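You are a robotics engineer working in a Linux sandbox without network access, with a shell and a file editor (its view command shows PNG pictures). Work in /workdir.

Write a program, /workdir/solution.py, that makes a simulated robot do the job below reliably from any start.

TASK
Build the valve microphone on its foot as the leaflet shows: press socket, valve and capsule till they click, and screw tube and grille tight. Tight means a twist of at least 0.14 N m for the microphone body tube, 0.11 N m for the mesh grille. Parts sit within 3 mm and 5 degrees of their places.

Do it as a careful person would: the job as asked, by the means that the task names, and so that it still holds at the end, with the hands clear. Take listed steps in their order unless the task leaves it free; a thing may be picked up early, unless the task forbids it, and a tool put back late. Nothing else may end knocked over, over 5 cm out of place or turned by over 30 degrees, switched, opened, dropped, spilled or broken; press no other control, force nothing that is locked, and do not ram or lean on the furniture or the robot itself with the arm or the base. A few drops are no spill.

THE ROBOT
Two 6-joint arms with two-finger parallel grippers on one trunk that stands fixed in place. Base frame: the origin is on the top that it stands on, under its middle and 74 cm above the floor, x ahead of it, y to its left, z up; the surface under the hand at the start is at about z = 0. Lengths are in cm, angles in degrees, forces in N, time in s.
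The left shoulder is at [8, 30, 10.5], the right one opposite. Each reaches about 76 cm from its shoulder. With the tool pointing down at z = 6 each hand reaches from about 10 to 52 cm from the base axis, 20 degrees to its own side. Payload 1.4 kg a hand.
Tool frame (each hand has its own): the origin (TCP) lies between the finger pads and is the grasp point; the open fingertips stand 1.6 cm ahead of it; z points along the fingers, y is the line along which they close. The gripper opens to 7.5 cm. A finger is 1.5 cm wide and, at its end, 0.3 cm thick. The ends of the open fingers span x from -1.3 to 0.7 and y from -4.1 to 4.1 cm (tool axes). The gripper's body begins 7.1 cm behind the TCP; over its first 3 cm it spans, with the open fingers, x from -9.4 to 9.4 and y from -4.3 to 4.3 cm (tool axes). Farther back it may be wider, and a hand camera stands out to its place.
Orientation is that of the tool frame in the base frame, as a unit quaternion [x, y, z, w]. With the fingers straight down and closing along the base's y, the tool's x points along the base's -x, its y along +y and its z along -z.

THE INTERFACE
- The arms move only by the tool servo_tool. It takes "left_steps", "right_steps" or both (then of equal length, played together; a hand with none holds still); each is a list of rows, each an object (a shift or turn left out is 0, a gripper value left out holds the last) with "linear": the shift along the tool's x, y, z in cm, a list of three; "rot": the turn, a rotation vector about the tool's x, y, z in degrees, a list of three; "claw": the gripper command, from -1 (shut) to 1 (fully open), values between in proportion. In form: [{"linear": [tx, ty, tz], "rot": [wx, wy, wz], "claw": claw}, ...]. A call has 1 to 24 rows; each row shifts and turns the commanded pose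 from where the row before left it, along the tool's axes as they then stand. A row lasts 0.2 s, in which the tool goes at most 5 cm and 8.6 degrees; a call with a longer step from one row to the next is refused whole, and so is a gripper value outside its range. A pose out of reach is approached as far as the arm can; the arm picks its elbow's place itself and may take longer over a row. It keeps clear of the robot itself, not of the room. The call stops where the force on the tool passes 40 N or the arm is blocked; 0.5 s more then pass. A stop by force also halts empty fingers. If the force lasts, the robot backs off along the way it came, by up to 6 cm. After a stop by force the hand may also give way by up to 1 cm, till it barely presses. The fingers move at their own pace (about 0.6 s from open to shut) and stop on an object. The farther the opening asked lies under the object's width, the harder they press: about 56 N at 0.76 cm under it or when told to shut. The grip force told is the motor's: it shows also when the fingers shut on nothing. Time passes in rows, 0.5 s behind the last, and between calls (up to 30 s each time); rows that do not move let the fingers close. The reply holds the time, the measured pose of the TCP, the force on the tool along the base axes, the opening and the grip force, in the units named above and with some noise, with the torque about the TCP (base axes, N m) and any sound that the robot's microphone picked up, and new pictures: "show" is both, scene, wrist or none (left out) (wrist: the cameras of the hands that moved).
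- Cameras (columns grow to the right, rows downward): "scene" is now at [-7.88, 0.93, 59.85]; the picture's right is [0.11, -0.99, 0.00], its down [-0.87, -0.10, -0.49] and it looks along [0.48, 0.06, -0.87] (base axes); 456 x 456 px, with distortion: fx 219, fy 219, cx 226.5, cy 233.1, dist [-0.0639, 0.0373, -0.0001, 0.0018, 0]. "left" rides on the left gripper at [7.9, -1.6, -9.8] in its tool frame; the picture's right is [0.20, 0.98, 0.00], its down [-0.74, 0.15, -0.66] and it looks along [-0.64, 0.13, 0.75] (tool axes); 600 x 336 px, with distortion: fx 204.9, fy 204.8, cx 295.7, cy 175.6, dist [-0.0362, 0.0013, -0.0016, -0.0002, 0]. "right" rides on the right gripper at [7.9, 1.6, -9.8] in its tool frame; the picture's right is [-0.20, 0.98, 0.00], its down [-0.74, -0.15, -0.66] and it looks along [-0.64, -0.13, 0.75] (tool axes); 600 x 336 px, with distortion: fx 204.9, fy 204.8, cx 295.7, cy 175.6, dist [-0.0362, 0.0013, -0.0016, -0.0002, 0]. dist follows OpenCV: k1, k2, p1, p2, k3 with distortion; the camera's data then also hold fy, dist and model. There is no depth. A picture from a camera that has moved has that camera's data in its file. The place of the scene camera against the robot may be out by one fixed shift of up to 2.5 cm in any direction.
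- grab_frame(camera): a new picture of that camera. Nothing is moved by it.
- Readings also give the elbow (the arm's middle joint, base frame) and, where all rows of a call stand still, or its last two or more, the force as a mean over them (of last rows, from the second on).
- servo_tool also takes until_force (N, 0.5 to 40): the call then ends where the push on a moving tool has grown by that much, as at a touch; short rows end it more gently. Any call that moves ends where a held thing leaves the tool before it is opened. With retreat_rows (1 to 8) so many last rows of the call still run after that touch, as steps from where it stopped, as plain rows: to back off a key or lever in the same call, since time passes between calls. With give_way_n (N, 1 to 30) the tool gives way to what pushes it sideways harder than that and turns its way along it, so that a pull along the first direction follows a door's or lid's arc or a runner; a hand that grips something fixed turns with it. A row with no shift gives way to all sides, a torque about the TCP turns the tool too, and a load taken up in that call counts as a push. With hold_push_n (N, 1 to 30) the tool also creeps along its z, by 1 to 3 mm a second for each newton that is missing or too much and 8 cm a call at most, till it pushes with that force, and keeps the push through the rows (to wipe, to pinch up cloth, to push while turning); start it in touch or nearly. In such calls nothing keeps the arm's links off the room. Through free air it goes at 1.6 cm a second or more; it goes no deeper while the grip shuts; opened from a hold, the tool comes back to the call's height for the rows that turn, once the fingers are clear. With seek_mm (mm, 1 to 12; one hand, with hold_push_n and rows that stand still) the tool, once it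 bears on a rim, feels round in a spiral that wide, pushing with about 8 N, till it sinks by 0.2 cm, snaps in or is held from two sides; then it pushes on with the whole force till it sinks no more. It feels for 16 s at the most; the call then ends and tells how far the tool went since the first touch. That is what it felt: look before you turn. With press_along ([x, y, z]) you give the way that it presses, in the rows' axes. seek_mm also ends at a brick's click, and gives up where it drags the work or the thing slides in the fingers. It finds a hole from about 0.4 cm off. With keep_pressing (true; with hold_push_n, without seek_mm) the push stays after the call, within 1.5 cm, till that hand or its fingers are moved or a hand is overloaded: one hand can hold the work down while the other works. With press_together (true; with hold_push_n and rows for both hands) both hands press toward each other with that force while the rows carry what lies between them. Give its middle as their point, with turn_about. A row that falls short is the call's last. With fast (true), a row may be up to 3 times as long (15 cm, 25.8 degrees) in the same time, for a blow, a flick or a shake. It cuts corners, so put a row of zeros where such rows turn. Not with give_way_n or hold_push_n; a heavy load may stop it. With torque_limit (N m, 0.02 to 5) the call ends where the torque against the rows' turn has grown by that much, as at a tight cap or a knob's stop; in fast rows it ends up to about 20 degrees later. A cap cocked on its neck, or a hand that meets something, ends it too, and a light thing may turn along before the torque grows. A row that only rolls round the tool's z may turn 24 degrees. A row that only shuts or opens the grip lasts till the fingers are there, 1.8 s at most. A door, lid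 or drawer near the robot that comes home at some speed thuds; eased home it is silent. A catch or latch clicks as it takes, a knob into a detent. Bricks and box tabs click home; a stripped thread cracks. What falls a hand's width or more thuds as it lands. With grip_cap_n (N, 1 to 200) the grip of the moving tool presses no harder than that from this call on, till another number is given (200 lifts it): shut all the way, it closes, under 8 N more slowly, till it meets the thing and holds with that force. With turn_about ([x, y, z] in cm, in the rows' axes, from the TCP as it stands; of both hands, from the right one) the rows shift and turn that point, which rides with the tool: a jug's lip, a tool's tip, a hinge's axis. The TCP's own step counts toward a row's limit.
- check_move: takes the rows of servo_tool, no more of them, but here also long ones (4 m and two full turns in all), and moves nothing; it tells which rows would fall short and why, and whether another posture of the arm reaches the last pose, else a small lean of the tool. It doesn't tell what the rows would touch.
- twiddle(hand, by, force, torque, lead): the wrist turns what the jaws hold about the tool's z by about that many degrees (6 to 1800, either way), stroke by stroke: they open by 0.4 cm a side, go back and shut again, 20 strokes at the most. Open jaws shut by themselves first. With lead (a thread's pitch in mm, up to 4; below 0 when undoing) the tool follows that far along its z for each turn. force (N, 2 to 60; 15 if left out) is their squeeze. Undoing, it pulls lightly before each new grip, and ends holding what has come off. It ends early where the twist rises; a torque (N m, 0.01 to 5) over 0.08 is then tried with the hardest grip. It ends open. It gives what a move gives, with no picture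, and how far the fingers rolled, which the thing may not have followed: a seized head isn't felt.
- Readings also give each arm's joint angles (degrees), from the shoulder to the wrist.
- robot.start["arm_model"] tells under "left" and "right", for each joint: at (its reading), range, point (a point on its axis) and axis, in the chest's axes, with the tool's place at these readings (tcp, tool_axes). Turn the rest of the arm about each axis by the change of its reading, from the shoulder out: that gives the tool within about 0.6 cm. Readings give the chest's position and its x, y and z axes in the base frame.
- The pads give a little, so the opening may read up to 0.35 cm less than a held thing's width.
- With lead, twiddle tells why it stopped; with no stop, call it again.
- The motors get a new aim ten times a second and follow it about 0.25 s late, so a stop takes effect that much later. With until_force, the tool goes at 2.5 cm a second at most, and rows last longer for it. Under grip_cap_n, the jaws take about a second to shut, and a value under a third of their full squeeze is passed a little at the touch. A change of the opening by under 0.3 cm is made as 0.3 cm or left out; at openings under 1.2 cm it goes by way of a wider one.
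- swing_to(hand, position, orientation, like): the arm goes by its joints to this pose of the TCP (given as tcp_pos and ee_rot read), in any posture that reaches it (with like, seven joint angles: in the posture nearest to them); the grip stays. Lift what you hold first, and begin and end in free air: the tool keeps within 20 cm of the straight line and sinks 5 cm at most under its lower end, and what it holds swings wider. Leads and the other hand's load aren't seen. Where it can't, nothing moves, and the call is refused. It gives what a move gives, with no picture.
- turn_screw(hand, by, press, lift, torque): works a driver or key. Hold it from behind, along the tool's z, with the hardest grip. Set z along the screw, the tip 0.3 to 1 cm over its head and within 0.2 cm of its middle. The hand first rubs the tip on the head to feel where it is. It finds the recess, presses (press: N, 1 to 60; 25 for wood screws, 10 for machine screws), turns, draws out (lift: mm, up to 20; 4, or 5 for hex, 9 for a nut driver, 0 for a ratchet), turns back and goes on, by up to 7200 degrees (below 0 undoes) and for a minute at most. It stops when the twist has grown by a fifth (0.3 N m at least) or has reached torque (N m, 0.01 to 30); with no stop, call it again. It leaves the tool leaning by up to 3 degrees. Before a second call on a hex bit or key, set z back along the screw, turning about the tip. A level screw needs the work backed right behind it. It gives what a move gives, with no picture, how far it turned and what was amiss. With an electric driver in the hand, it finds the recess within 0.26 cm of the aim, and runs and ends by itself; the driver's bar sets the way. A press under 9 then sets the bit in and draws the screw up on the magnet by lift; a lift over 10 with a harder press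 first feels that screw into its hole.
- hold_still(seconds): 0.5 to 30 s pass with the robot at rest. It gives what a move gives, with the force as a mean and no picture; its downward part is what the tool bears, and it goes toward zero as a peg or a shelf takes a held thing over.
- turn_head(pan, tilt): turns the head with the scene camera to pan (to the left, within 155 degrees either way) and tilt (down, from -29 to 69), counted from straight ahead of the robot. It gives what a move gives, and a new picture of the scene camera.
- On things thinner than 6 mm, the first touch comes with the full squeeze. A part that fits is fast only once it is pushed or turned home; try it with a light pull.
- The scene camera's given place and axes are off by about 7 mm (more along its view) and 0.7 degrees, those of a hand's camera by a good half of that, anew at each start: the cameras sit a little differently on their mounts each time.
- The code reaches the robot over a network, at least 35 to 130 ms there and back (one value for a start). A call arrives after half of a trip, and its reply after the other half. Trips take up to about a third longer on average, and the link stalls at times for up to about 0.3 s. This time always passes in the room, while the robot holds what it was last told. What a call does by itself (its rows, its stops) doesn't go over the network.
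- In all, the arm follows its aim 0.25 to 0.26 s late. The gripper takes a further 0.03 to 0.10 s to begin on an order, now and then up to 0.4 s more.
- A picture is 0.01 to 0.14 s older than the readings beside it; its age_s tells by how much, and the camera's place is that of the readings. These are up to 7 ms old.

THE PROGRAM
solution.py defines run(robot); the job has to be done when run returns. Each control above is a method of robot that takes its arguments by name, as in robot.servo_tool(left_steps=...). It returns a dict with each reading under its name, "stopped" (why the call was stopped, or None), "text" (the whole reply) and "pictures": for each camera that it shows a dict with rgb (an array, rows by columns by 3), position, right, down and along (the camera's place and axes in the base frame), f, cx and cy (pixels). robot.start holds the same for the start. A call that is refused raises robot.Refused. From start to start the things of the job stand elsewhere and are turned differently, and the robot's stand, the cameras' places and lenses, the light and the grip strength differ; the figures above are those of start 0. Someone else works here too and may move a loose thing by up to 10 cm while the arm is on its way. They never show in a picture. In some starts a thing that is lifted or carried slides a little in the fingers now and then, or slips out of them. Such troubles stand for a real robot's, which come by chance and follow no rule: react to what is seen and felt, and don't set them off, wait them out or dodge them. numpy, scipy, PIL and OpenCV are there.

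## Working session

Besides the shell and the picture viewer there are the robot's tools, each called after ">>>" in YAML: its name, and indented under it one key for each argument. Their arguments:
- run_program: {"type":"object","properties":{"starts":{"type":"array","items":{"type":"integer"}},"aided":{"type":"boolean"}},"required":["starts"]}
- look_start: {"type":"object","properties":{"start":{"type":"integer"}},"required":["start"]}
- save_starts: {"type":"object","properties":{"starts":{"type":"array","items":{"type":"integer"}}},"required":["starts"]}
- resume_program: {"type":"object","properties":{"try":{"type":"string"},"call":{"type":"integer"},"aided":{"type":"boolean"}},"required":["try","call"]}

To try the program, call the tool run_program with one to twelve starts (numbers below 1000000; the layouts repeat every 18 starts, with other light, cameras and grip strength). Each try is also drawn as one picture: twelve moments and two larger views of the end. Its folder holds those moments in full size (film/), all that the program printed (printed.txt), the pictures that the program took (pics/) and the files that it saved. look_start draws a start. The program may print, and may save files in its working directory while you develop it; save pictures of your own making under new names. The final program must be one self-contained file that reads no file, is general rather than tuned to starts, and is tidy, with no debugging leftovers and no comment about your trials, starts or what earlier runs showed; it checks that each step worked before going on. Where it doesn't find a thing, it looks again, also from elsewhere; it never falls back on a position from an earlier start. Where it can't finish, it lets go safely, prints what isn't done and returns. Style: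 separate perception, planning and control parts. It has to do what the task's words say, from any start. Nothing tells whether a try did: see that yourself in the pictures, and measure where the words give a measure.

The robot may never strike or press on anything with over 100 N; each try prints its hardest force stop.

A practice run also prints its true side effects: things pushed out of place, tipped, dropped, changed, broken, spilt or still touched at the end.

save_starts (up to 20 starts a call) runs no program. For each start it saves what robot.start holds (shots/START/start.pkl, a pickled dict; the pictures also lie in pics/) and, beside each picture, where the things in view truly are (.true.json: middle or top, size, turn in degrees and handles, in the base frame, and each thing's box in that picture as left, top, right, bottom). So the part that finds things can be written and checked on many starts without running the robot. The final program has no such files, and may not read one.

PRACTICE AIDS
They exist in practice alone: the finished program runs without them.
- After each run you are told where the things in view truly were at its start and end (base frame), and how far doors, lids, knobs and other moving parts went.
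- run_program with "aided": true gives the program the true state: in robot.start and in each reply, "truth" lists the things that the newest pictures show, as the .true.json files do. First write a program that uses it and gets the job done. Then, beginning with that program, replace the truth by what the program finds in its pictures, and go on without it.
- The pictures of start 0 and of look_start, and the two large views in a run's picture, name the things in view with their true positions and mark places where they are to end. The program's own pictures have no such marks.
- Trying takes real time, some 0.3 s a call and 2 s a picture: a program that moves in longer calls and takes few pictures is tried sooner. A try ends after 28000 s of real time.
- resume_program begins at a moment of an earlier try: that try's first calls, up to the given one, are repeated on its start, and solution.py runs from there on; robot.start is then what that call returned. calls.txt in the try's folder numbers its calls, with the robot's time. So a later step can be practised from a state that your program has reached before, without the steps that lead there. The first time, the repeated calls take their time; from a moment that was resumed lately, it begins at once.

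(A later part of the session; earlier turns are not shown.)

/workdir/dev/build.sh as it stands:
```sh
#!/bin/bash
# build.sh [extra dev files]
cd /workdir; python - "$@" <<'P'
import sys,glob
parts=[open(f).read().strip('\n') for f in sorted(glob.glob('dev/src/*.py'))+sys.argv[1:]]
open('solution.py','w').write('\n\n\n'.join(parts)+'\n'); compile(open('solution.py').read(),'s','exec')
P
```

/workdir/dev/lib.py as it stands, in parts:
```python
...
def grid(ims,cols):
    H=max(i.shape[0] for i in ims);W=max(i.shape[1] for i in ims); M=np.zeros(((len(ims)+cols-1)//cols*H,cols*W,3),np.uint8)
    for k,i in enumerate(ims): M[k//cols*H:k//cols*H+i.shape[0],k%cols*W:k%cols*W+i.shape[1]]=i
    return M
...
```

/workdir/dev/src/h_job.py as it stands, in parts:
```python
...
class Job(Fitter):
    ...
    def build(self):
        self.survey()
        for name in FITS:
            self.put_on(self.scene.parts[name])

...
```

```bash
        options = [(hand, *choose_viewpoint(self.scene, hand, spots, wanted, self.rng)) for hand in hands]
        hand, posture, shown = max(options, key=lambda option: option[2] @ wanted)
        if posture is None:
            raise Trouble("no hand can be brought to look")
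        self.park(hand.other)
        self.go(hand, posture, high=True)
        wanted *= 1 - 0.8 * shown
        return self.body.shoot(hand.name)

    def survey(self):
        """Finds the board, learns the errors of the arms and cameras, and finds the parts."""
        scene = self.scene
        shots = [self.body.shoot(camera) for camera in ("scene", "left", "right")]
        if not scene.find_board(shots[0]):
            raise Trouble("the kit board is not to be seen")
        for hand in self.hands:
            hand.travel([hand.posture, RAISED])
        spots = apply(scene.board, [(x, y, 2.5) for x in range(-18, 13, 2) for y in range(-34, 35, 2)])
        wanted = np.ones(len(spots))
        shots += [self.view_spots([hand], spots, wanted) for hand in self.hands for _ in range(3)]
        self.park(self.hands[-1])
        shots.append(self.body.shoot("scene"))
        scene.calibrate(shots)
        scene.seek([scene.canvas_of(shot) for shot in shots])

    def find(self, part):
        """Looks for a lost part from the head and from several places, first where it was last seen."""
        scene, canvases = self.scene, []
        spots = apply(scene.board, [(x, y, 2.5) for x in range(-28, 15, 2) for y in range(-50, 41, 2)])
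        spots = spots[scene.on_table(spots)]
        wanted = np.exp(-0.5 * (norm((spots - part.last_seen)[:, :2]) / 7) ** 2) + 0.02
        free = [hand for hand in self.hands if not scene.load_of(hand)]
        for attempt in range(int(part is not scene.foot), 10):
            scene.look(self.view_spots(free, spots, wanted) if attempt % 4 else self.body.shoot("scene"))
            canvases.append(scene.canvas)
            scene.seek(canvases[-4:])
            if part.known:
                return
        part.given_up = True
        raise Trouble(f"the {part.name} cannot be found")


# ======================================================================================================
# Control: taking parts and putting them on
# ======================================================================================================

GAP = 0.3
SOFT_SQUEEZE = 0.4
TURNING_GRIP = 20
LET_GO = np.array([0.1, 0.1, 0.2, 2, 2, 0])


class Fitter(Mover):
    """The steps of the work. Each one ends in Trouble if it does not work out."""

    def __init__(self, robot):
        super().__init__(robot)
        self.planner = Planner(self.scene, self.rng)

    def close_in(self, hold):
        """Brings the fingers to a hold, in stages, looking at the part anew at each."""
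        if hold is None:
            raise Trouble("no hand can reach the part")
        hand, part = hold.hand, hold.part
        self.park(hand.other)
        self.withdraw(hand)
        hand.set_opening(hold.opening)
        out = self.room(hand).way_out(hold.posture)
        self.go(hand, hand.arm.inverse(hand.arm.forward(hold.posture) @ out, hold.posture)[0][0])
        self.look(hand, closely=part)
        for share in (1, 0.35, 0):
            tool = part.T @ inv(hold.grasp)
            target = nudged(tool, share * difference(tool @ out, tool))
            if self.room(hand, leave_out=[part]).clearance(hand.postures_for(target))[0] < -0.05:
                raise Trouble(f"there is no room to get at the {part.name}")
            hand.glide(target, 0.1 + 0.2 * share)
            self.look(hand)
        hand.glide(part.T @ inv(hold.grasp), 0.15)

    def grip(self, hand, part, force):
        if force:
            hand.shut(force)
        else:
            hand.set_opening(part.fit.width - SOFT_SQUEEZE)
        if not -0.6 < hand.width - part.fit.width < 0.3:
            raise Trouble(f"the fingers have not closed on the {part.name} as they should")

    def take(self, hold):
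        hand, part = hold.hand, hold.part
        self.close_in(hold)
        self.grip(hand, part, part.fit.grip)
        held = inv(hand.T) @ part.T
        contact = apply(held, Z * part.fit.hold[is_lying(part.T)])
        held = turned_about(held, contact, turn_between(held[:3, 2], held[:3, 2] * [1, 0, 1]))
        part.put(shifted(held, -Y * contact[1]), hand, IN_HAND)
        hand.glide(shifted(hand.T, Z * LIFT), 0.5, tries=2)
        self.look(hand, closely=part)

    def carry(self, part, goal):
        hand = part.bearer
        score, posture = self.planner.arrival(part, hand, part.local, goal)
        if score == -np.inf:
            raise Trouble(f"the {part.name} cannot be put down as it is held")
        self.park(hand.other)
        self.go(hand, posture)

    def let_go(self, part, doubt):
        hand = part.bearer
        part.put(part.T, None, doubt)
        hand.set_opening(opening_for(part, 1.3))
        self.withdraw(hand)
        self.look(hand)

    def lay_down(self, part, goal):
        self.carry(part, goal)
        for height in (1.0, 0.05):
            self.look(part.bearer)
            self.hover(part, goal, height, 0.12)
        self.let_go(part, np.array([0.4, 0.4, 0.1, 0.5, 0.5, 5 * is_lying(goal)]))

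    def line_up(self, part, mouth, tolerance, offset):
        """Brings the held part just over a mouth, looking and correcting till it would pass in."""
        hand = part.bearer
        for attempt in range(7):
            self.look(hand)
            axis, point = shifted(self.scene.foot.T, offset), part.T[:3, 3]
            goal, tilt = axis[:3, 3] + Z * mouth, self.scene.on_foot(part).tilt
            miss, height = norm(hand.miss(point, goal)), point[2] - goal[2]
            if miss < tolerance * (1 + attempt / 4) and GAP / 3 < height < 2 * GAP and tilt < 1.5 + attempt / 3:
                return
            if not 0 < height < 3 * GAP or miss > 0.4 or tilt > 1.5:
                self.hover(part, axis, mouth + 1.3 * GAP, 0.15)
            hand.aim(part.local, goal, GAP, 0.7 * tolerance)
        raise Trouble(f"the {part.name} cannot be lined up")

    def bear_down(self, part, offset, depth, force):
        """Leads the held part so much lower along the foot's axis, leaning on it with the force. Tells how far it went."""
        hand, before = part.bearer, self.scene.on_foot(part).height
        position = self.scene.foot.T[:3, 3] + offset + Z * (before - depth)
        hand.lean(aligned(hand.T, part.local, position, Z), -Z * force, part.T[:3, 3])
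        self.check_hold(hand)
        return before - self.scene.on_foot(part).height

    def insert(self, part, offset):
        """Lowers the held part onto what is built and presses it if it is to click. Lets go only if it has gone in."""
        hand, fit, scene = part.bearer, part.fit, self.scene
        for mouth, tolerance in fit.mouths.items():
            if scene.on_foot(part).height > mouth - 0.5 or mouth == min(fit.mouths):
                self.line_up(part, mouth, tolerance, offset)
                hand.drop_by(part.T[:3, 3], scene.on_foot(part).height - mouth + GAP, free=False)
        while scene.on_foot(part).height > fit.rest + 0.05:
            if self.bear_down(part, offset, min(scene.on_foot(part).height - fit.rest, 0.5), 3) < 0.1:
                break
        clicks = self.body.clicks
        for force in np.linspace(8, fit.press, 8) if fit.clicks else ():
            self.bear_down(part, offset, 0, force)
            if self.body.clicks > clicks:
                break
        hand.relax()
        self.look(hand)
        if scene.on_foot(part).height > (fit.rest + min(fit.mouths)) / 2 + 0.1:
            raise Trouble(f"the {part.name} has not gone in")
        self.let_go(part, LET_GO)

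    def press_home(self, part):
        """Presses a part that stands loose in its place with the fingertips."""
        hold, clicks = self.planner.push(part), self.body.clicks
        self.close_in(hold)
        hand, start = hold.hand, hold.hand.T
        tips = apply(hold.grasp, Z * (part.fit.crown[0] + 0.6))
        travel = 0.6 + self.scene.on_foot(part).height - part.fit.seat
        for force in np.r_[[3] * int(travel / 0.4 + 1), np.linspace(6, part.fit.press + 3, 8)]:
            depth = min(start[2, 3] - hand.T[2, 3] + 0.5, travel)
            hand.lean(shifted(start, -Z * depth), -Z * force, apply(hand.T, tips))
            if self.body.clicks > clicks:
                break
        hand.relax()
        hand.glide(start, 0.3, tries=2)
        part.put(shifted(part.T, -Z * (travel - 0.6) / 2), None, LET_GO)
        self.withdraw(hand)
        self.look(hand, closely=part)

    def twist(self, hand, axis, turn, limit, free_torques):
        """Turns what the fingers hold about the upright axis, in steps, till the torque has grown by the limit."""
        start, done, extra = hand.T, 0, 0
        while done < turn and extra < limit:
            step = min(4 if extra > 0.08 else 8, turn - done)
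            targets = [turned_about(start, axis, -Z * angle) for angle in done + step * np.array([0.5, 1])]
            hand.follow(hand.postures_for(targets), free=False)
            done, extra = done + step, hand.torque[2] - np.median(free_torques)
            if extra < 0.1 or len(free_torques) < 10:
                free_torques.append(hand.torque[2])
        hand.relax()
        return done, extra >= limit

    def screw(self, part):
        """Screws a part down stroke by stroke, till two strokes in a row find it tight at its seat."""
        hold, turn = self.planner.stroke(part)
        self.close_in(hold)
        hand, total, tight, free_torques = hold.hand, 0, 0, [0.1]
        while tight < 2:
            if total > 1900:
                raise Trouble(f"the {part.name} does not come tight")
            self.grip(hand, part, TURNING_GRIP + max(total - 1200, 0) / 40)
            done, resisted = self.twist(hand, part.middle, turn, part.fit.twist + 0.12, free_torques)
            total, tight = total + done, (tight + 1) * resisted
            hand.set_opening(hold.opening)
            angles = np.linspace(0, done, int(done / 6) + 2)[1:]
            hand.follow(hand.postures_for([turned_about(hand.T, part.middle, Z * angle) for angle in angles]))
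            part.put(part.T, None, LET_GO / 2)
            self.look(hand)
            hand.glide(part.T @ inv(hold.grasp), 0.1)
        if self.scene.on_foot(part).height > part.fit.seat + 0.25:
            raise Trouble(f"the {part.name} binds before it is home")


# ======================================================================================================
# The job
# ======================================================================================================

MOST_STEPS = 30


class Job(Fitter):
    """Decides the next step from what is known, so that it can go on from wherever a mishap has left things."""

    def build(self):
        self.survey()
        for name in FITS:
            self.put_on(self.scene.parts[name])

    def put_on(self, part):
        self.clicks, self.insertions, self.pressed, self.planner.chance = self.body.clicks, 0, False, 0.0
        for _ in range(MOST_STEPS):
            try:
                self.advance(part)
            except Trouble as trouble:
                print(f"{part.name}: {trouble}")
                self.planner.chance += 0.02
                self.recover()
            if part.done:
                return
        raise Trouble(f"the {part.name} would not go on")

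    def advance(self, part):
        scene, fit = self.scene, part.fit
        load = next((other for other in scene.parts.values() if other.held), None)
        lost = [other for other in scene.lost() if other in (part, scene.foot) or not (load or other.given_up)]
        if lost:
            return self.find(lost[0])
        if load is part and self.over_foot(part):
            offset = 0.1 * np.sqrt(max(self.insertions - 1, 0)) * heading(137.5 * self.insertions)
            self.clicks, self.insertions, self.pressed = self.body.clicks, self.insertions + 1, False
            return self.insert(part, offset)
        offset, height, tilt = scene.on_foot(part)
        if not load and offset < 0.4 and tilt < 6:
            if fit.twist and height < fit.rest + 0.2:
                self.screw(part)
                return self.fix(part)
            if not fit.twist and height < fit.seat + 0.25 and (self.body.clicks > self.clicks or not fit.clicks):
                return self.fix(part)
            if fit.press and height < min(fit.mouths) + 0.1 and not self.pressed:
                self.pressed = True
                return self.press_home(part)
        self.transfer(self.planner.stow(load, part) if load and load is not part else self.planner.fetch(part))

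    def transfer(self, plan):
        if plan is None:
            raise Trouble("no hand can take it to its place")
        part = plan.hold.part
        if not part.held:
            self.take(plan.hold)
        if plan.goal is not None:
            self.lay_down(part, plan.goal)
        elif not self.over_foot(part):
            self.carry(part, None)

    def fix(self, part):
        part.put(pose(Z * part.fit.seat), self.scene.foot, np.array([0.04, 0.04, 0.08, 0.3, 0.3, 0]), np.zeros(6))
        part.done = True

    def recover(self):
        """Takes the strain out of the arms and opens the fingers that hold nothing that they should."""
        for hand in self.hands:
            with contextlib.suppress(Trouble):
                self.check_hold(hand)
            if hand.squeeze > 4 and not self.scene.load_of(hand):
                with contextlib.suppress(Trouble):
                    hand.relax()
                hand.set_opening(hand.width + 1.4)

    def finish(self):
        """Lays down whatever is still held and takes the hands clear."""
        for hand, _ in itertools.product(self.hands, range(3)):
            with contextlib.suppress(Trouble):
                self.recover()
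                if self.scene.load_of(hand):
                    self.transfer(self.planner.stow(self.scene.load_of(hand)))
                self.park(hand)


def run(robot):
    job = Job(robot)
    try:
        job.build()
    except Trouble as trouble:
        left = ", ".join(name for name in FITS if not job.scene.parts[name].done)
        print(f"Stopped: {trouble}. Not done: {left}.")
    job.finish()
P
sed -i 's/^import copy/import contextlib\nimport copy/' src/a0_head.py
sed -i 's/^KIT_SPACE = .*/KIT_HEIGHT = 12\nKIT_SPACE = box([-19, -35, 0], [14, 35, KIT_HEIGHT])/' src/b_things.py
sed -i 's/self.local = self.bearer = self.covariance = self.unrest = self.last_seen = None/&\n        self.given_up = False/' src/e_scene.py
cat > x_full.py <<'P'
class DJob(Job):
    """logs every step with the truth beside the estimate"""
    tb=None; pics=0
    def say(s,*a):
        open('steps.txt','a').write('%4d %6.1f '%(len(s.body.robot.log)-1+s.body.robot.__dict__.get('base',0),s.body.reply['time'])+' '.join(str(x) for x in a)+'\n')
    def true(s,name):
        for l in s.body.robot.log[::-1]:
            for t in l[2].get('truth',[]):
                if TRUE_NAMES.get(t['name'])==name: return t
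    def err(s,p):
        t=s.true(p.name)
        if s.tb is None:
            b=[t for l in s.body.robot.log for t in l[2].get('truth',[]) if 'board' in t['name']]
            if b: s.tb=true_board(b)
        if t is None or not p.known: return ''
        return 'err %s tilt %.0f/%s'%(p.middle-apply(s.scene.board@inv(s.tb),t['centre']),angle_between(p.T[:3,2],Z),t['tilt'])
    def advance(s,p):
        checkpoint(s.body.robot,p.name,s); t=time.process_time()
        try: Job.advance(s,p)
        except Trouble as e: s.say('TROUBLE',p.name,e); raise
def _wrap(name,after=None):
    f=getattr(Job,name)
    def g(s,*a,**k):
        t=time.process_time(); p=next((x if isinstance(x,Part) else x.part for x in a if isinstance(x,(Part,Hold))),None); h=next((x for x in a if isinstance(x,Hold)),None)
        s.say('>',name,p.name if p else '',*([h.hand.name,'score %.1f'%h.score,'pitch %.0f'%np.degrees(np.arctan2(-h.grasp[0,2],-h.grasp[2,2])),'open',h.opening] if h and name=='close_in' else []))
        o=f(s,*a,**k); s.say('<',name,o if o is not None else '',*([s.err(p),'on foot',np.array(s.scene.on_foot(p)) if s.scene.foot.known and p.known else ''] if p else []),'cpu %.0f'%(time.process_time()-t)); return o
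    setattr(DJob,name,g)
for n in 'survey find close_in take carry lay_down line_up insert let_go press_home screw'.split(): _wrap(n)
def _bear(s,p,off,d,F):
    o=Job.bear_down(s,p,off,d,F); s.say('  bear %.2f %.0fN'%(d,F),np.array(s.scene.on_foot(p)),extra_text(s.body.reply)); return o
DJob.bear_down=_bear
def _twist(s,h,*a):
    n=len(s.body.robot.log); o=Job.twist(s,h,*a); s.say('  twist',o,' '.join('%.0f'%(100*l[2][h.name+'_torque'][2]) for l in s.body.robot.log[n:]),'w',h.width); return o
DJob.twist=_twist
_slook,_scheck,_judge=Scene.look,Scene._check,Search.judge
NOTE=[]
def _j(s,local,doubt,edges):
    f=_judge(s,local,doubt,edges)
    if doubt is None: NOTE.append('%s%s %.2f/%.2f'%(s.part.name[:3],'*' if s.part.held else '',f.colour,f.edges) if f.share>=.3 else '')
    return f
Search.judge=_j
def _look(sc,shot,closely=None):
    NOTE.clear(); t=time.process_time(); was={p:p.middle for p in sc.parts.values() if p.known}; j=JOB[0]
    ch=_slook(sc,shot,closely); p=next((p for p in sc.parts.values() if p.held),None) or closely or next((sc.parts[n] for n in FITS if not sc.parts[n].done),sc.foot)
    j.say('  look',j.pics,shot.hand.name[0] if shot.hand else 's','|'.join(n for n in NOTE if n).replace('0.','.'),p.name[:3],j.err(p),'%.0fs'%(time.process_time()-t),*['CHANGED %s %s %s'%(c.name,c.middle-was[c] if c.known else 'lost',j.err(c)) for c in ch])
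    c=ch[0] if ch else p; draw(sc.canvas,'%d %s'%(j.pics,c.name),was[c] if c in was and not c.known else c.middle if c.known else sc.board[:3,3],max(5,c.solid.length*.8),j.pics); j.pics+=1
    return ch
Scene.look=_look
JOB=[None]
def dev_main(r):
    if RESUME: j=restore(r,RESUME); j.body.reply=r.start
    else: j=DJob(r)
    JOB[0]=j
    try:
        if not RESUME: j.survey(); j.say(*['\n      %s %s'%(p.name,j.err(p) if p.known else 'LOST') for p in j.scene.parts.values()])
        for name in FITS:
            if not j.scene.parts[name].done: j.put_on(j.scene.parts[name])
    except Trouble as e: print('STOPPED',e)
    j.finish(); print('done',[n for n in FITS if j.scene.parts[n].done][-1:],'calls',len(r.log),'time',j.body.reply['time'],'cpu %.0f'%time.process_time())
P
python - <<'P'
f='/workdir/dev/zdev.py'; s=open(f).read()
a=s.index('def draw(')
s=s[:a]+'''def draw(canvas,name,centre,r,index,n=400):
    view=canvas.view; items=[i for i,_ in canvas.layers.values()]; u=view.project(centre); rr=r*view.focal[0]/max(view.depth(centre),3); k=n/2/rr; M=np.array([[k,0,n/2-k*u[0]],[0,k,n/2-k*u[1]]])
    im=cv2.warpAffine((255*(view.rgb[...,::-1]/255.)**.75).astype(np.uint8),M,(n,n),flags=cv2.INTER_CUBIC)
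    for it in items:
        s=search_edges(view,it,view.blockers+items,1)
        if s:
            for w in s.pixels@M[:,:2].T+M[:,2]:
                if w.min()>=0 and w.max()<n-1: im[int(round(w[1])),int(round(w[0]))]=(0,255,0)
    im=im[::-1,::-1].copy() if view.size[0]==600 else im
    cv2.putText(im,name,(2,12),0,.45,(0,255,255),1); os.makedirs('d',exist_ok=True); cv2.imwrite(f'd/{index:03d}.jpg',im)
TRUE_NAMES={'microphone foot':'foot','output transformer':'transformer','valve socket':'socket','glass valve':'valve','microphone body tube':'tube','microphone capsule':'capsule','mesh grille':'grille','foam pop shield':'foam'}
def true_board(truth):
    b=[t for t in truth if 'board' in t['name']][0]
    return pose(np.array(b['centre'])*[1,1,0],rot([0,0,b['yaw']+90]))
RESUME=None
'''
s=s.replace("_P(open(f'ck_{n}.pkl','wb')).dump(state);","c,state.scene.canvas=state.scene.canvas,None; _P(open(f'ck_{n}.pkl','wb')).dump(state); state.scene.canvas=c;")
open(f,'w').write(s)
P
cat > dm.py <<'P'
import sys,glob,cv2,numpy as np
d=glob.glob('/workdir/runs/'+sys.argv[1])[0]; n=int(sys.argv[3]) if len(sys.argv)>3 else 300; cols=1200//n
ims=[cv2.resize(cv2.imread(f'{d}/d/{k:03d}.jpg'),(n,n),interpolation=cv2.INTER_AREA) for k in eval(sys.argv[2])]
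M=np.zeros(((len(ims)+cols-1)//cols*n,min(cols,len(ims))*n,3),np.uint8)
for k,i in enumerate(ims): M[k//cols*n:k//cols*n+n,k%cols*n:k%cols*n+n]=i
cv2.imwrite('/tmp/a.png',M)
P
cat > p1.py <<'P'
from lib import *
C=cached(); sel=[int(a) for a in sys.argv[1].split(',') if a] if ',' in sys.argv[1] else sorted(C)[int(sys.argv[1])::2]
for n in sel:
    c=C[n]; j=Job(Stub(pickle.load(open('/workdir/runs/024_start20/log.pkl','rb'))[0][2])); sc=j.scene; sc.board,sc.origin=c['board'],c['origin']; out=[]
    for k,T in c['poses'].items(): sc.parts[k].put(T,None,np.zeros(6))
    for name in FITS:
        p=sc.parts[name]; o=name[:3]
        for step in range(4):
            t=time.time(); pl=j.planner.fetch(p)
            if pl is None: o+=' NONE'; break
            h=pl.hold; o+=' %s%s%.0f%s %.1f'%('' if h.part is p else '['+h.part.name+']',h.hand.name[0],np.degrees(np.arctan2(-h.grasp[0,2],-h.grasp[2,2])),'n' if h.opening<opening_for(h.part) else '',pl.score)+('(%.0fs)'%(time.time()-t) if time.time()-t>4 else '')
            if pl.goal is None: break
            o+='>'; h.part.local=pl.goal
        p.put(sc.foot.T@pose(Z*p.fit.rest),None,np.zeros(6))
        if p.fit.twist: h,turn=j.planner.stroke(p); o+=' S%d'%turn
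        if name in('capsule','foam') and not j.planner.push(p): o+=' NOPUSH'
        j.fix(p); out.append(o)
    print(n,'|'.join(out),flush=True)
P
(python p1.py 0 > /tmp/c0.txt 2>&1 &  python p1.py 1 > /tmp/c1.txt 2>&1; wait); cat /tmp/c0.txt /tmp/c1.txt
```

```text
0 tra l8 -0.9|soc l8 -0.9|val l104 -2.5> r56 -1.8|tub l-56 -1.5(4s)> l24 -0.8 S120|cap l16 -1.4|gri l32 -0.9 S120|foa l32 -0.9
3 tra l8 -1.0|soc l-0 -1.0|val l-88 -2.6> l56 -1.9|tub l104 -2.1> r64 -1.4 S120|cap l16 -1.1|gri r32 -0.8 S120|foa l32 -0.9
5 tra l8 -0.9|soc l8 -0.9|val [tube]l56 -0.7> l120 -2.1> r48 -1.4|tub l32 -0.8 S120|cap l24 -1.4|gri r32 -0.8 S120|foa r40 -0.9
11 tra l16 -1.0|soc l8 -1.0|val l88 -2.4> l56 -1.7|tub r96 -1.9> r48 -1.2 S120|cap r32 -1.5|gri r32 -0.9 S90|foa l48 -1.1
20 tra l-0 -0.9|soc l8 -1.0|val l-96 -2.5> l56 -1.8|tub l56n -2.5 S120|cap l16 -1.1|gri l24 -0.9 S120|foa r40 -1.3
25 tra l8 -0.9|soc l8 -1.0|val l112 -2.3(4s)> l56 -1.6|tub l-64 -1.5> l32 -0.8 S120|cap l24 -1.3|gri l32 -0.8 S120|foa l32 -0.8
28 tra l-0 -1.1|soc l-8 -1.3|val l64 -2.2|tub l24 -0.8 S120|cap l16 -1.1|gri l24 -0.8 S120|foa r40 -0.9
31 tra l-0 -0.9|soc l-0 -1.1|val l-96 -2.5> l56 -1.8|tub l56 -1.8 S120|cap l16 -1.4|gri r32 -0.8 S90|foa l24 -1.0
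33 tra l-0 -1.1|soc l-0 -1.1|val l112 -2.1> r48 -1.4|tub l-48 -1.6> l24 -0.8 S120|cap r-112 -2.7(5s)> r56 -2.0|gri l24 -0.8 S120|foa l32 -0.9
1 tra l8 -0.9|soc l8 -0.9|val [tube]r-48 -1.0> l80 -2.3> l56 -1.6|tub r32 -0.8 S120|cap r24 -1.1|gri r24 -0.8 S90|foa l32 -0.8
4 tra l8 -0.9|soc r32 -1.3|val r88 -2.3> r56 -1.6|tub r-56 -1.5> l32 -0.8 S120|cap r32 -1.6|gri l32 -0.8 S120|foa l56 -1.3
9 tra l-0 -0.9|soc l8 -1.1|val r32 -0.8|tub l-80 -2.1> r56 -1.4 S120|cap l16 -1.1|gri l24 -0.8 S120|foa l32 -0.9
17 tra l16 -1.0|soc l8 -1.0|val l56 -1.6|tub r-64 -1.6> r32 -0.8 S120|cap l24 -1.1|gri l32 -0.8 S120|foa l32 -0.8
24 tra l8 -1.0|soc l8 -1.0|val NONE|tub l72 -1.9 S120|cap r24 -1.1|gri r24 -0.8 S120|foa l32 -0.8
26 tra l8 -0.9|soc l-0 -1.0|val NONE|tub r72 -1.8 S120|cap l16 -1.1|gri l32 -0.8 S90|foa l32 -1.0
30 tra l8 -1.0|soc l8 -1.1|val l88 -2.3> l56 -1.6|tub r64 -1.5 S120|cap l24 -1.7|gri r24 -0.8 S120|foa l40 -0.9
32 tra r16 -1.0|soc r8 -1.0|val r72 -2.0|tub r-64 -1.5> l32 -0.8 S120|cap l16 -1.1|gri r24 -1.0 S120|foa l40 -0.9
34 tra l8 -0.9|soc r24 -1.3|val l56 -2.0|tub r72 -2.0 S120|cap l32 -1.6|gri l48 -1.0 S90|foa l32 -0.8
```

```bash
cd /workdir; dev/build.sh dev/zdev.py dev/x_full.py
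```

```text
(no output)
```

>>> run_program:
  starts: [0,10]
  aided: true

```text
start 0: the program ran to its end; ended at 404 s after 226 calls; force stops 0; side effects: vm valve is still touched; picture: runs/025_start0/film.png
truly, at the start (base frame, cm): microphone foot middle [26.9, 11.1, 3.2], turned -102.0 degrees; output transformer middle [38.9, 31.8, 2.5], turned 127.0 degrees; foam pop shield middle [15.9, -6.4, 3.3], turned -170.0 degrees; valve socket middle [32.8, 25.8, 2.0], turned 16.0 degrees; glass valve middle [39.2, 8.4, 2.2], turned -174.0 degrees; microphone body tube middle [27.0, -8.8, 3.5], turned -179.0 degrees; microphone capsule middle [15.7, 10.0, 1.1], turned 101.0 degrees; mesh grille middle [32.5, -19.2, 3.5], turned 0.0 degrees; microphone kit board middle [30.8, 12.9, 0.8], turned -90.0 degrees; microphone leaflet middle [54.6, 10.8, 13.3], turned -90.0 degrees; yellow kids t-shirt middle [31.2, 57.7, 2.7], its own corners (two of the hem, then the upper outer ends) [[24.3, 59.2, 0.1], [37.8, 68.7, 0.7], [38.8, 55.0, 0.2], [31.0, 56.4, 0.1]], the middle of its top edge [37.4, 54.9, 0.6], 20% lying open; stickers stock case middle [73.5, -15.0, 4.0], turned 0.0 degrees
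truly, at the end (base frame, cm): microphone foot middle [26.9, 11.1, 3.2], turned -102.0 degrees; output transformer middle [26.8, 11.1, 5.7], turned 87.0 degrees; foam pop shield middle [15.9, -6.4, 3.3], turned -170.0 degrees; valve socket middle [26.8, 11.1, 7.3], turned -17.0 degrees; glass valve middle [26.8, 11.1, 10.9], turned -162.0 degrees; microphone body tube middle [26.9, -7.7, 3.5], turned 96.0 degrees; microphone capsule middle [15.7, 10.0, 1.1], turned 101.0 degrees; mesh grille middle [32.5, -19.2, 3.5], turned 0.0 degrees; microphone kit board middle [30.8, 12.9, 0.8], turned -90.0 degrees; yellow kids t-shirt middle [31.2, 57.7, 2.7], its own corners (two of the hem, then the upper outer ends) [[24.3, 59.2, 0.1], [37.8, 68.7, 0.7], [38.8, 55.0, 0.2], [31.0, 56.4, 0.1]], the middle of its top edge [37.4, 54.9, 0.6], 20% lying open; microphone leaflet middle [54.6, 10.8, 13.3], turned -90.0 degrees
valve: the valve is not where it was
valve: the valve is not where it was
valve: the right hand cannot reach
valve: no hand can take it to its place
valve: no hand can take it to its place
valve: no hand can take it to its place
valve: no hand can take it to its place
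valve: no hand can take it to its place
valve: no hand can take it to its place
valve: no hand can take it to its place
valve: no hand can take it to its place
valve: no hand can take it to its place
valve: no hand can take it to its place
valve: no hand can take it to its place
valve: no hand can take it to its place
valve: no hand can take it to its place
valve: no hand can take it to its place
valve: no hand can take it to its place
valve: no hand can take it to its place
valve: no hand can take it to its place
valve: no hand can take it to its place
valve: no hand can take it to its place
valve: no hand can take it to its place
valve: no hand can take it to its place
valve: no hand can take it to its place
valve: no hand can take it to its place
valve: no hand can take it to its place
valve: no hand can take it to its place
STOPPED the valve would not go on
done ['socket'] calls 227 time 404.0 cpu 116

start 10: the program ran to its end; ended at 1602 s after 733 calls; force stops 0; side effects: none; picture: runs/025_start10/film.png
truly, at the start (base frame, cm): microphone foot middle [28.8, 13.8, 3.2], turned -136.0 degrees; output transformer middle [36.1, 32.6, 2.5], turned -161.0 degrees; foam pop shield middle [15.0, 13.6, 3.9], turned 21.0 degrees; valve socket middle [20.9, 32.9, 2.0], turned 131.0 degrees; glass valve middle [26.6, 31.3, 2.2], turned -124.0 degrees; microphone body tube middle [31.3, -0.1, 6.3], turned -90.0 degrees; microphone capsule middle [20.5, -6.7, 2.2], turned -91.0 degrees; mesh grille middle [35.1, -16.6, 3.5], turned 72.0 degrees; microphone leaflet middle [49.2, 11.4, 13.3], turned -89.0 degrees; microphone kit board middle [25.8, 12.9, 0.8], turned -90.0 degrees; stickers stock case middle [68.5, -15.0, 4.0], turned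 0.0 degrees; yellow kids t-shirt middle [26.2, 57.7, 2.7], its own corners (two of the hem, then the upper outer ends) [[19.3, 59.2, 0.1], [32.8, 68.7, 0.7], [33.8, 55.0, 0.2], [26.0, 56.4, 0.1]], the middle of its top edge [32.4, 54.9, 0.6], 20% lying open
truly, at the end (base frame, cm): microphone foot middle [28.8, 13.8, 3.2], turned -137.0 degrees; foam pop shield middle [15.0, 13.6, 3.9], turned 21.0 degrees; microphone body tube middle [28.8, 13.8, 9.5], turned -69.0 degrees; microphone capsule middle [28.9, 13.8, 15.1], turned -47.0 degrees; mesh grille middle [35.1, -16.6, 3.5], turned 72.0 degrees; yellow kids t-shirt middle [26.2, 57.7, 2.7], its own corners (two of the hem, then the upper outer ends) [[19.3, 59.2, 0.1], [32.8, 68.7, 0.7], [33.8, 55.0, 0.2], [26.0, 56.4, 0.1]], the middle of its top edge [32.4, 54.9, 0.6], 20% lying open; microphone kit board middle [25.8, 12.9, 0.8], turned -90.0 degrees; microphone leaflet middle [49.2, 11.4, 13.3], turned -89.0 degrees
transformer: the transformer cannot be put down as it is held
transformer: the valve is not where it was
capsule: the capsule is not where it was
capsule: the capsule cannot be found
capsule: the capsule cannot be found
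capsule: the capsule is not where it was
capsule: the capsule cannot be found
capsule: the capsule cannot be found
capsule: the capsule cannot be found
capsule: no hand can take it to its place
capsule: no hand can take it to its place
capsule: no hand can take it to its place
capsule: no hand can take it to its place
capsule: no hand can take it to its place
capsule: no hand can take it to its place
capsule: no hand can take it to its place
capsule: no hand can take it to its place
capsule: no hand can take it to its place
capsule: no hand can take it to its place
capsule: no hand can take it to its place
capsule: no hand can take it to its place
capsule: no hand can take it to its place
capsule: no hand can take it to its place
capsule: no hand can take it to its place
capsule: no hand can take it to its place
capsule: no hand can take it to its place
capsule: no hand can take it to its place
capsule: no hand can take it to its place
capsule: no hand can take it to its place
STOPPED the capsule would not go on
done ['tube'] calls 734 time 1602.0 cpu 198
```

```bash
cd /workdir; cut -c1-200 runs/025_start0/steps.txt | grep -v "no hand can" | sed -n '1,40p;62,130p'
```

```text
   0    0.0 > survey 
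  26   72.8 < survey  cpu 11
  26   72.8 
      foot err [ 0.02  0.02 -0.02] tilt 0/0 
      transformer err [0.03 0.01 0.02] tilt 0/0 
      socket err [ 0.03  0.04 -0.02] tilt 0/0 
      valve err [-0.11  0.02 -0.1 ] tilt 90/90 
      tube err [-0.   -0.06 -0.01] tilt 90/90 
      capsule err [0.06 0.04 0.  ] tilt 0/0 
      grille err [-0.01  0.    0.06] tilt 1/0 
      foam err [ 0.09 -0.03 -0.14] tilt 13/13
  26   72.8 > take transformer
  26   72.8 > close_in transformer left score -0.4 pitch 8 open 4.5600000000000005
  29   87.3   look 0 l soc .98/.56|tra .82/.53 tra err [ 0.02 -0.    0.02] tilt 0/0 0s
  30   88.3   look 1 l soc .98/.57|tra .82/.53 tra err [ 0.02 -0.01  0.02] tilt 0/0 0s
  33   92.0   look 2 l soc 1.00/.57|tra .77/.54 tra err [0.01 0.   0.02] tilt 0/0 0s
  38   97.3   look 3 l soc .98/.61|tra .66/.59 tra err [ 0.01 -0.02  0.02] tilt 0/0 0s
  42  101.4 < close_in  err [ 0.01 -0.02  0.02] tilt 0/0 on foot [23.9   0.06  0.38] cpu 1
  46  107.2   look 4 l soc 1.00/.56|tra* .58/.65 tra err [ 0.07 -0.   -0.12] tilt 1/0 0s
  46  107.2 < take  err [ 0.07 -0.   -0.12] tilt 1/0 on foot [24.12  2.62  0.91] cpu 2
  46  107.2 > carry transformer
  49  114.7 < carry  err [ 0.08 -0.04 -0.1 ] tilt 1/1 on foot [0.28 6.27 1.28] cpu 0
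  49  114.7 > insert transformer
  49  114.7 > line_up transformer
  50  115.5   look 5 l foo .87/.54|tub .93/.43|foa .99/.72|gri .67/.57|soc .90/.64|tra* .68/.62 tra err [ 0.15 -0.05 -0.02] tilt 1/1 0s
  67  139.4   look 6 l foo .89/.52|tub .92/.62|foa .99/.72|gri .75/.57|soc .76/.64|tra* .22/.63 tra err [ 0.1  -0.07 -0.08] tilt 1/1 0s
  77  153.3   look 7 l foo .89/.53|tub .91/.66|foa .98/.73|gri .74/.60|soc .80/.65|tra* .27/.64 tra err [ 0.06  0.01 -0.06] tilt 1/1 0s
  81  159.1   look 8 l foo .90/.53|tub .91/.65|foa .99/.73|gri .75/.56|soc .83/.66|tra* .29/.61 tra err [ 0.14 -0.02 -0.03] tilt 1/1 0s
  81  159.1 < line_up  err [ 0.14 -0.02 -0.03] tilt 1/1 on foot [0.01 4.32 0.65] cpu 1
  83  162.0   bear 0.50 3N [0.02 3.09 0.66] 
  85  163.9   look 9 l foo .93/.52|tub .92/.65|foa .99/.74|gri .81/.54|soc .72/.65|tra* .21/.64 tra err [ 0.03 -0.03 -0.03] tilt 1/1 0s
  85  163.9 > let_go transformer
  88  168.4   look 10 l foo .91/.57|tub .96/.66|foa .99/.71|gri .69/.56|soc .89/.66|tra .35/.60 tra err [ 0.07  0.01 -0.04] tilt 1/0 0s
  88  168.4 < let_go  err [ 0.07  0.01 -0.04] tilt 1/0 on foot [0.08 3.1  0.29] cpu 0
  88  168.4 < insert  err [ 0.07  0.01 -0.04] tilt 1/0 on foot [0.08 3.1  0.29] cpu 2
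  88  168.4 > take socket
  88  168.4 > close_in socket left score -0.6 pitch 8 open 5.5
  92  177.0   look 11 l foo .88/.43|soc .97/.59|val .97/.41 soc err [ 0.03  0.02 -0.02] tilt 0/0 0s
  93  178.2   look 12 l foo .87/.43|soc .97/.59|val .99/.40 soc err [ 0.03  0.01 -0.02] tilt 0/0 0s
  95  180.8   look 13 l foo .97/.42|soc .96/.58|val .96/.46 soc err [ 0.03  0.01 -0.02] tilt 0/0 0s
 128  229.1 > close_in valve right score -1.1 pitch -96 open 4.05
 135  253.4   look 21 r foo .98/.51|tub .58/.46|foa .82/.73|val .85/.32 val err [-0.   -0.11  0.  ] tilt 90/90 1s
 136  254.7   look 22 r tub .58/.47|foa .83/.71|val .84/.32 val err [-0.02 -0.1   0.01] tilt 90/90 0s
 139  258.3   look 23 r tub .52/.46|foa .80/.71|val .86/.29 val err [-0.08 -0.08  0.03] tilt 90/90 0s
 141  260.5   look 24 r tub .54/.49|foa .85/.67|val .90/.34 val err [-0.16 -0.06  0.03] tilt 90/90 0s
 141  260.5 < close_in  err [-0.16 -0.06  0.03] tilt 90/90 on foot [10.08  1.1  89.44] cpu 2
 144  265.7   look 25 r tub .57/.49|foa .79/.72|val* .93/.31 val err [-0.12 -0.08 -0.13] tilt 91/90 0s
 144  265.7 < take  err [-0.12 -0.08 -0.13] tilt 91/90 on foot [10.    3.59 90.66] cpu 2
 144  265.7 > lay_down valve
 144  265.7 > carry valve
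 147  272.9 < carry  err [-0.12  0.01 -0.04] tilt 90/89 on foot [22.89  3.62 89.47] cpu 0
 148  273.7   look 26 r tub .89/.55|foa .90/.69|gri .69/.46|val* .83/.28 val err [-0.05  0.08 -0.1 ] tilt 90/89 0s
 153  279.0   look 27 r tub .85/.55|foa .89/.67|gri .66/.45|val* .76/.28 val err [-0.05  0.11 -0.16] tilt 90/88 0s
 157  283.3 > let_go valve
 160  287.5   look 28 r tub .93/.58|foa .83/.64|gri .73/.44|val .85/.30 val err [-0.1   0.29  0.36] tilt 90/90 0s
 160  287.5 < let_go  err [-0.1   0.29  0.36] tilt 90/90 on foot [22.8   1.54 89.91] cpu 0
 160  287.5 < lay_down  err [-0.1   0.29  0.36] tilt 90/90 on foot [22.8   1.54 89.91] cpu 1
 160  287.5 > take valve
 160  287.5 > close_in valve right score -0.6 pitch 48 open 4.05
 165  303.6   look 29 r tub .88/.49|foa .95/.69|gri .75/.56|val .87/.26 val err [-0.09  0.16 -0.01] tilt 90/90 1s CHANGED valve [ 0.01 -0.13 -0.37] err [-0.09  0.16 -0.01] tilt 90/90
 165  303.6 TROUBLE valve the valve is not where it was
 165  303.6 > take valve
 165  303.6 > close_in valve right score -1.3 pitch 72 open 4.05
 172  326.1   look 30 r tub .87/.57|foa .90/.72|val .86/.23 val err [-0.01 -0.15 -0.01] tilt 90/90 1s CHANGED valve [ 0.08 -0.31  0.  ] err [-0.01 -0.15 -0.01] tilt 90/90
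 172  326.1 TROUBLE valve the valve is not where it was
 172  326.1 > take valve
 172  326.1 > close_in valve right score -1.2 pitch 72 open 4.05
 177  333.1   look 31 r tub .89/.55|foa .91/.73|gri .25/.43|val .90/.32 val err [-0.   -0.15 -0.02] tilt 90/90 1s
 178  334.5   look 32 r tub .88/.57|foa .95/.73|gri .24/.42|val .89/.31 val err [-0.   -0.14 -0.02] tilt 90/90 0s
 181  337.8   look 33 r tub .81/.51|gri .08/.44|val .91/.30 val err [-0.01 -0.13 -0.02] tilt 90/90 0s
 186  343.0   look 34 r tub .79/.51|gri .22/.45|val .94/.28 val err [ 0.05 -0.09 -0.03] tilt 90/90 0s
 190  347.1 < close_in  err [ 0.05 -0.09 -0.03] tilt 90/90 on foot [27.85  1.19 90.49] cpu 2
 193  351.8   look 35 r tub .85/.51|foa .98/.72|gri .41/.43|val* .87/.30 val err [-0.02 -0.13 -0.1 ] tilt 92/90 0s
 193  351.8 < take  err [-0.02 -0.13 -0.1 ] tilt 92/90 on foot [27.75  3.5  92.41] cpu 2
 193  351.8 > carry valve
 196  361.1 < carry  err [0.17 0.18 0.07] tilt 0/179 on foot [0.06 8.65 0.47] cpu 0
 196  361.1 > insert valve
 196  361.1 > line_up valve
 197  361.9   look 36 r val* -.28/.35 val err [ 0.09  0.11 -0.08] tilt 0/179 0s
 212  382.8   look 37 r val* -.16/.35 val err [ 0.13  0.1  -0.03] tilt 1/178 0s
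 221  396.5   look 38 r val* -.31/.34 val err [ 0.15  0.16 -0.06] tilt 0/178 1s
 226  404.0   look 39 r val* -.49/.33 val err [0.08 0.01 0.52] tilt 171/178 1s CHANGED valve [-0.14 -0.07  0.64] err [0.08 0.01 0.52] tilt 171/178
 226  404.0 TROUBLE valve the right hand cannot reach
```

```bash
cd /workdir/dev; cat > v2.py <<'P'
from lib import *
# raw zooms of saved pictures round the true valve
ims=[]
for run,ks in (('025_start0',[21,24,25,29,31,34,35,37]),('025_start10',[22,24,25,27])):
    for k in ks:
        im=cv2.imread(f'/workdir/runs/{run}/d/{k:03d}.jpg'); ims.append(cv2.resize(im[60:340,60:340],(300,300),interpolation=cv2.INTER_CUBIC))
cv2.imwrite('/tmp/a.png',grid(ims,4))
P
python v2.py; grep -n -E "valve|val\*" ../runs/025_start10/steps.txt | cut -c1-190 | head -40
```

```text
7:      valve err [ 0.04 -0.1  -0.09] tilt 90/90 
26:  38  101.1   look 5 l foo .93/.43|tra* .45/.68|val .76/.26 tra err [ 0.11 -0.02 -0.11] tilt 1/1 1s CHANGED valve [0.41 0.05 0.  ] err [-0.06 -0.14  0.01] tilt 90/90
27:  38  101.1 TROUBLE transformer the valve is not where it was
84: 118  226.3 > take valve
85: 118  226.3 > close_in valve left score -0.7 pitch 88 open 4.05
91: 131  254.5   look 32 l val* .93/.42 val err [ 0.04 -0.1   0.01] tilt 91/90 0s
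93: 131  254.5 > lay_down valve
94: 131  254.5 > carry valve
96: 134  263.6   look 33 l foa .98/.79|val* .99/.42 val err [ 0.04  0.12 -0.09] tilt 90/89 0s
97: 137  267.2   look 34 l val* .99/.40 val err [ 0.08  0.1  -0.09] tilt 90/90 0s
98: 141  271.8 > let_go valve
102: 144  276.1 > take valve
103: 144  276.1 > close_in valve left score -1.0 pitch 56 open 4.05
109: 157  296.6   look 40 l val* .85/.44 val err [-0.02  0.16 -0.03] tilt 90/90 0s
111: 157  296.6 > carry valve
113: 159  304.9 > insert valve
114: 159  304.9 > line_up valve
115: 160  305.7   look 41 l foo .66/.48|tub .81/.70|cap .59/.65|val* .62/.48 val err [ 0.11 -0.04 -0.2 ] tilt 1/1 0s
116: 171  322.7   look 42 l foo .68/.50|foa .99/.69|cap .69/.58|val* .65/.48 val err [ 0.1  -0.02 -0.12] tilt 2/1 0s
117: 178  332.0   look 43 l foo .69/.51|foa .98/.71|cap .71/.59|val* .68/.48 val err [ 0.07 -0.01 -0.15] tilt 1/2 0s
118: 182  338.1   look 44 l foo .70/.51|foa .99/.70|cap .72/.59|val* .65/.47 val err [ 0.08 -0.   -0.1 ] tilt 0/2 0s
126: 191  350.7   look 45 l foo .76/.47|foa .99/.72|cap .78/.63|val* .63/.44 val err [ 0.05 -0.05 -0.19] tilt 1/1 0s
127: 191  350.7 > let_go valve
```

View /tmp/a.png

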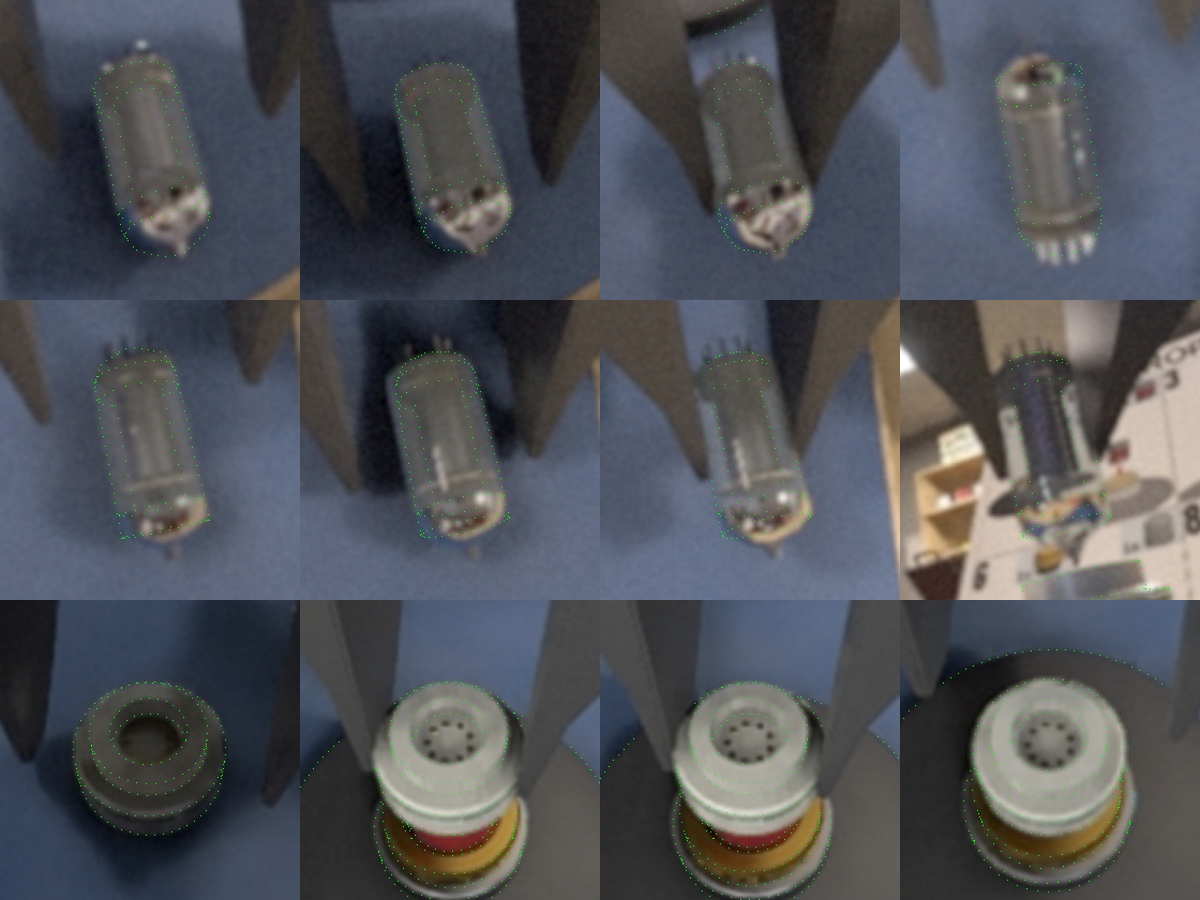

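```bash
cd /workdir; f=runs/025_start10/steps.txt; sed -n '17,25p' $f | cut -c1-170; grep -E "bear|twist|< (insert|screw|line_up)" $f | cut -c1-150; n=$(grep -n "> let_go capsule" $f | head -1 | cut -d: -f1); sed -n "$((n-2)),$((n+12))p" $f | cut -c1-200
```

```text
  33   91.0   look 3 l tra .51/.63 tra err [ 0.05 -0.06 -0.  ] tilt 0/0 0s
  33   91.0 < close_in  err [ 0.05 -0.06 -0.  ] tilt 0/0 on foot [20.16  0.12  0.66] cpu 1
  36   96.3   look 4 l tra* .32/.66 tra err [ 0.13 -0.06 -0.03] tilt 0/0 0s
  36   96.3 < take  err [ 0.13 -0.06 -0.03] tilt 0/0 on foot [20.18  2.28  0.83] cpu 2
  36   96.3 > carry transformer
  36   96.3 TROUBLE transformer the transformer cannot be put down as it is held
  36   96.3 > lay_down transformer
  36   96.3 > carry transformer
  37  100.2 < carry  err [ 0.09 -0.17 -0.03] tilt 1/1 on foot [25.28  2.67  0.23] cpu 0
  76  158.1 < line_up  err [ 0.1  -0.   -0.04] tilt 0/0 on foot [0.08 4.42 0.82] cpu 1
  78  161.1   bear 0.50 3N [0.07 3.07 0.67] 
  83  167.8 < insert  err [ 0.07 -0.05 -0.06] tilt 1/0 on foot [0.04 3.1  0.97] cpu 2
 109  214.0 < line_up  err [-0.02  0.04  0.04] tilt 1/1 on foot [0.1  6.21 1.11] cpu 1
 111  217.2   bear 0.00 8N [0.23 5.73 0.42] 
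 112  218.4   bear 0.00 11N [0.23 5.52 0.42] 
 113  219.6   bear 0.00 13N [0.27 5.19 0.49] heard: snap
 118  226.3 < insert  err [0.09 0.08 0.09] tilt 0/0 on foot [0.13 5.36 0.75] cpu 1
 182  338.1 < line_up  err [ 0.08 -0.   -0.1 ] tilt 0/2 on foot [0.01 7.33 0.42] cpu 2
 184  341.1   bear 0.11 3N [0.07 6.5  0.8 ] 
 185  342.5   bear 0.00 8N [0.15 6.34 0.59] 
 186  343.8   bear 0.00 11N [0.21 6.27 0.4 ] 
 187  345.0   bear 0.00 14N [0.21 6.22 0.38] 
 188  346.2   bear 0.00 17N [0.21 5.99 0.38] 
 189  347.4   bear 0.00 19N [0.26 5.73 0.48] heard: snap
 194  355.4 < insert  err [ 0.04 -0.05 -0.19] tilt 3/0 on foot [0.15 6.43 2.65] cpu 2
 241  438.0 < line_up  err [ 0.1  -0.04  0.01] tilt 1/0 on foot [ 0.22 11.84  0.09] cpu 1
 246  444.9 < line_up  err [ 0.04 -0.05 -0.02] tilt 1/1 on foot [0.09 7.32 0.37] cpu 1
 254  456.1 < line_up  err [ 0.01 -0.03  0.01] tilt 0/0 on foot [0.05 4.35 0.53] cpu 1
 256  458.9   bear 0.38 3N [0.1  3.69 0.44] 
 261  466.1 < insert  err [ 0.08 -0.04 -0.06] tilt 0/0 on foot [0.01 3.78 0.65] cpu 3
 290  514.0   twist (120, np.False_) 10 6 10 9 8 10 9 6 7 15 8 5 6 6 7 -1 w 4.69
 314  549.5   twist (120, np.False_) 7 8 11 8 8 7 8 9 9 10 4 7 11 6 8 1 w 4.59
 338  586.0   twist (120, np.False_) 11 8 7 9 9 5 4 6 7 9 6 9 8 10 10 -3 w 4.65
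 362  623.1   twist (120, np.False_) 10 9 6 10 7 7 8 7 8 8 9 11 5 9 6 -7 w 4.69
 383  658.6   twist (120, np.False_) 8 7 10 6 6 12 11 8 6 10 12 7 9 9 6 4 w 4.62
 404  694.9   twist (120, np.False_) 4 8 8 10 5 9 5 10 10 8 5 10 7 5 11 -11 w 4.62
 428  730.4   twist (120, np.False_) 4 7 9 7 5 14 6 6 4 11 6 9 6 5 11 -1 w 4.69
 450  763.8   twist (120, np.False_) 9 6 6 8 9 10 8 8 9 9 6 7 7 6 6 -1 w 4.65
 472  797.6   twist (120, np.False_) 5 6 7 12 10 6 11 9 7 10 7 8 15 19 23 29 10 w 4.59
 482  815.5   twist (16, np.True_) 29 27 38 4 w 4.62
 492  829.8   twist (20, np.True_) 20 15 47 -1 w 4.65
 498  837.1 < screw  err [ 0.08 -0.01 -0.11] tilt 0/0 on foot [0.03 3.11 1.15] cpu 7
 534  896.9 < line_up  err [0.03 0.08 0.06] tilt 2/1 on foot [ 0.15 13.8   1.1 ] cpu 1
 536  899.9   bear 0.23 3N [ 0.17 12.8   0.48] 
 537  901.3   bear 0.00 8N [ 0.19 12.77  0.75] 
 538  902.5   bear 0.00 11N [ 0.21 12.76  0.81] 
 539  903.8   bear 0.00 15N [ 0.29 12.73  0.93] 
 540  905.0   bear 0.00 18N [ 0.4  12.38  1.37] 
 541  906.2   bear 0.00 22N [ 0.53 12.12  1.51] heard: snap
 541  906.2   bear 0.00 22N [ 0.53 12.12  1.51] heard: snap
 543  908.7   look 83 l foo .98/.56|gri .49/.59|cap* .04/.61 cap err [-0.05 -0.01  0.01] tilt 1/0 0s
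 543  908.7 > let_go capsule
 546  913.5   look 84 l foo .98/.54|gri .49/.57|cap -.22/.49 cap  1s CHANGED capsule lost 
 546  913.5 TROUBLE capsule the capsule is not where it was
 546  913.5 > find capsule
 549  922.4   look 85 l foo 1.00/.56|foa .99/.79|gri .67/.56 cap  0s
 552  930.5   look 86 l foo .99/.53 cap  0s
 556  946.1   look 87 r foo .98/.62|foa .94/.78 cap  0s
 557  947.5   look 88 s foa .89/.82|gri .57/.56 cap  0s
 562  968.8   look 89 l foo .95/.55|foa .97/.80|gri .52/.59 cap  0s
 566  979.8   look 90 l foo .95/.59 cap  0s
 571 1002.7   look 91 r foo .96/.62|gri .67/.46 cap  0s
 572 1004.3   look 92 s foo .94/.68|foa .89/.82|gri .56/.55 cap  0s
 577 1021.4   look 93 r foo .97/.63|foa .93/.79 cap  0s
```

```bash
cd /workdir/dev; python dm.py 025_start10 "[76,78,80,83,84,85,86,87]" 300
```

```text
(no output)
```

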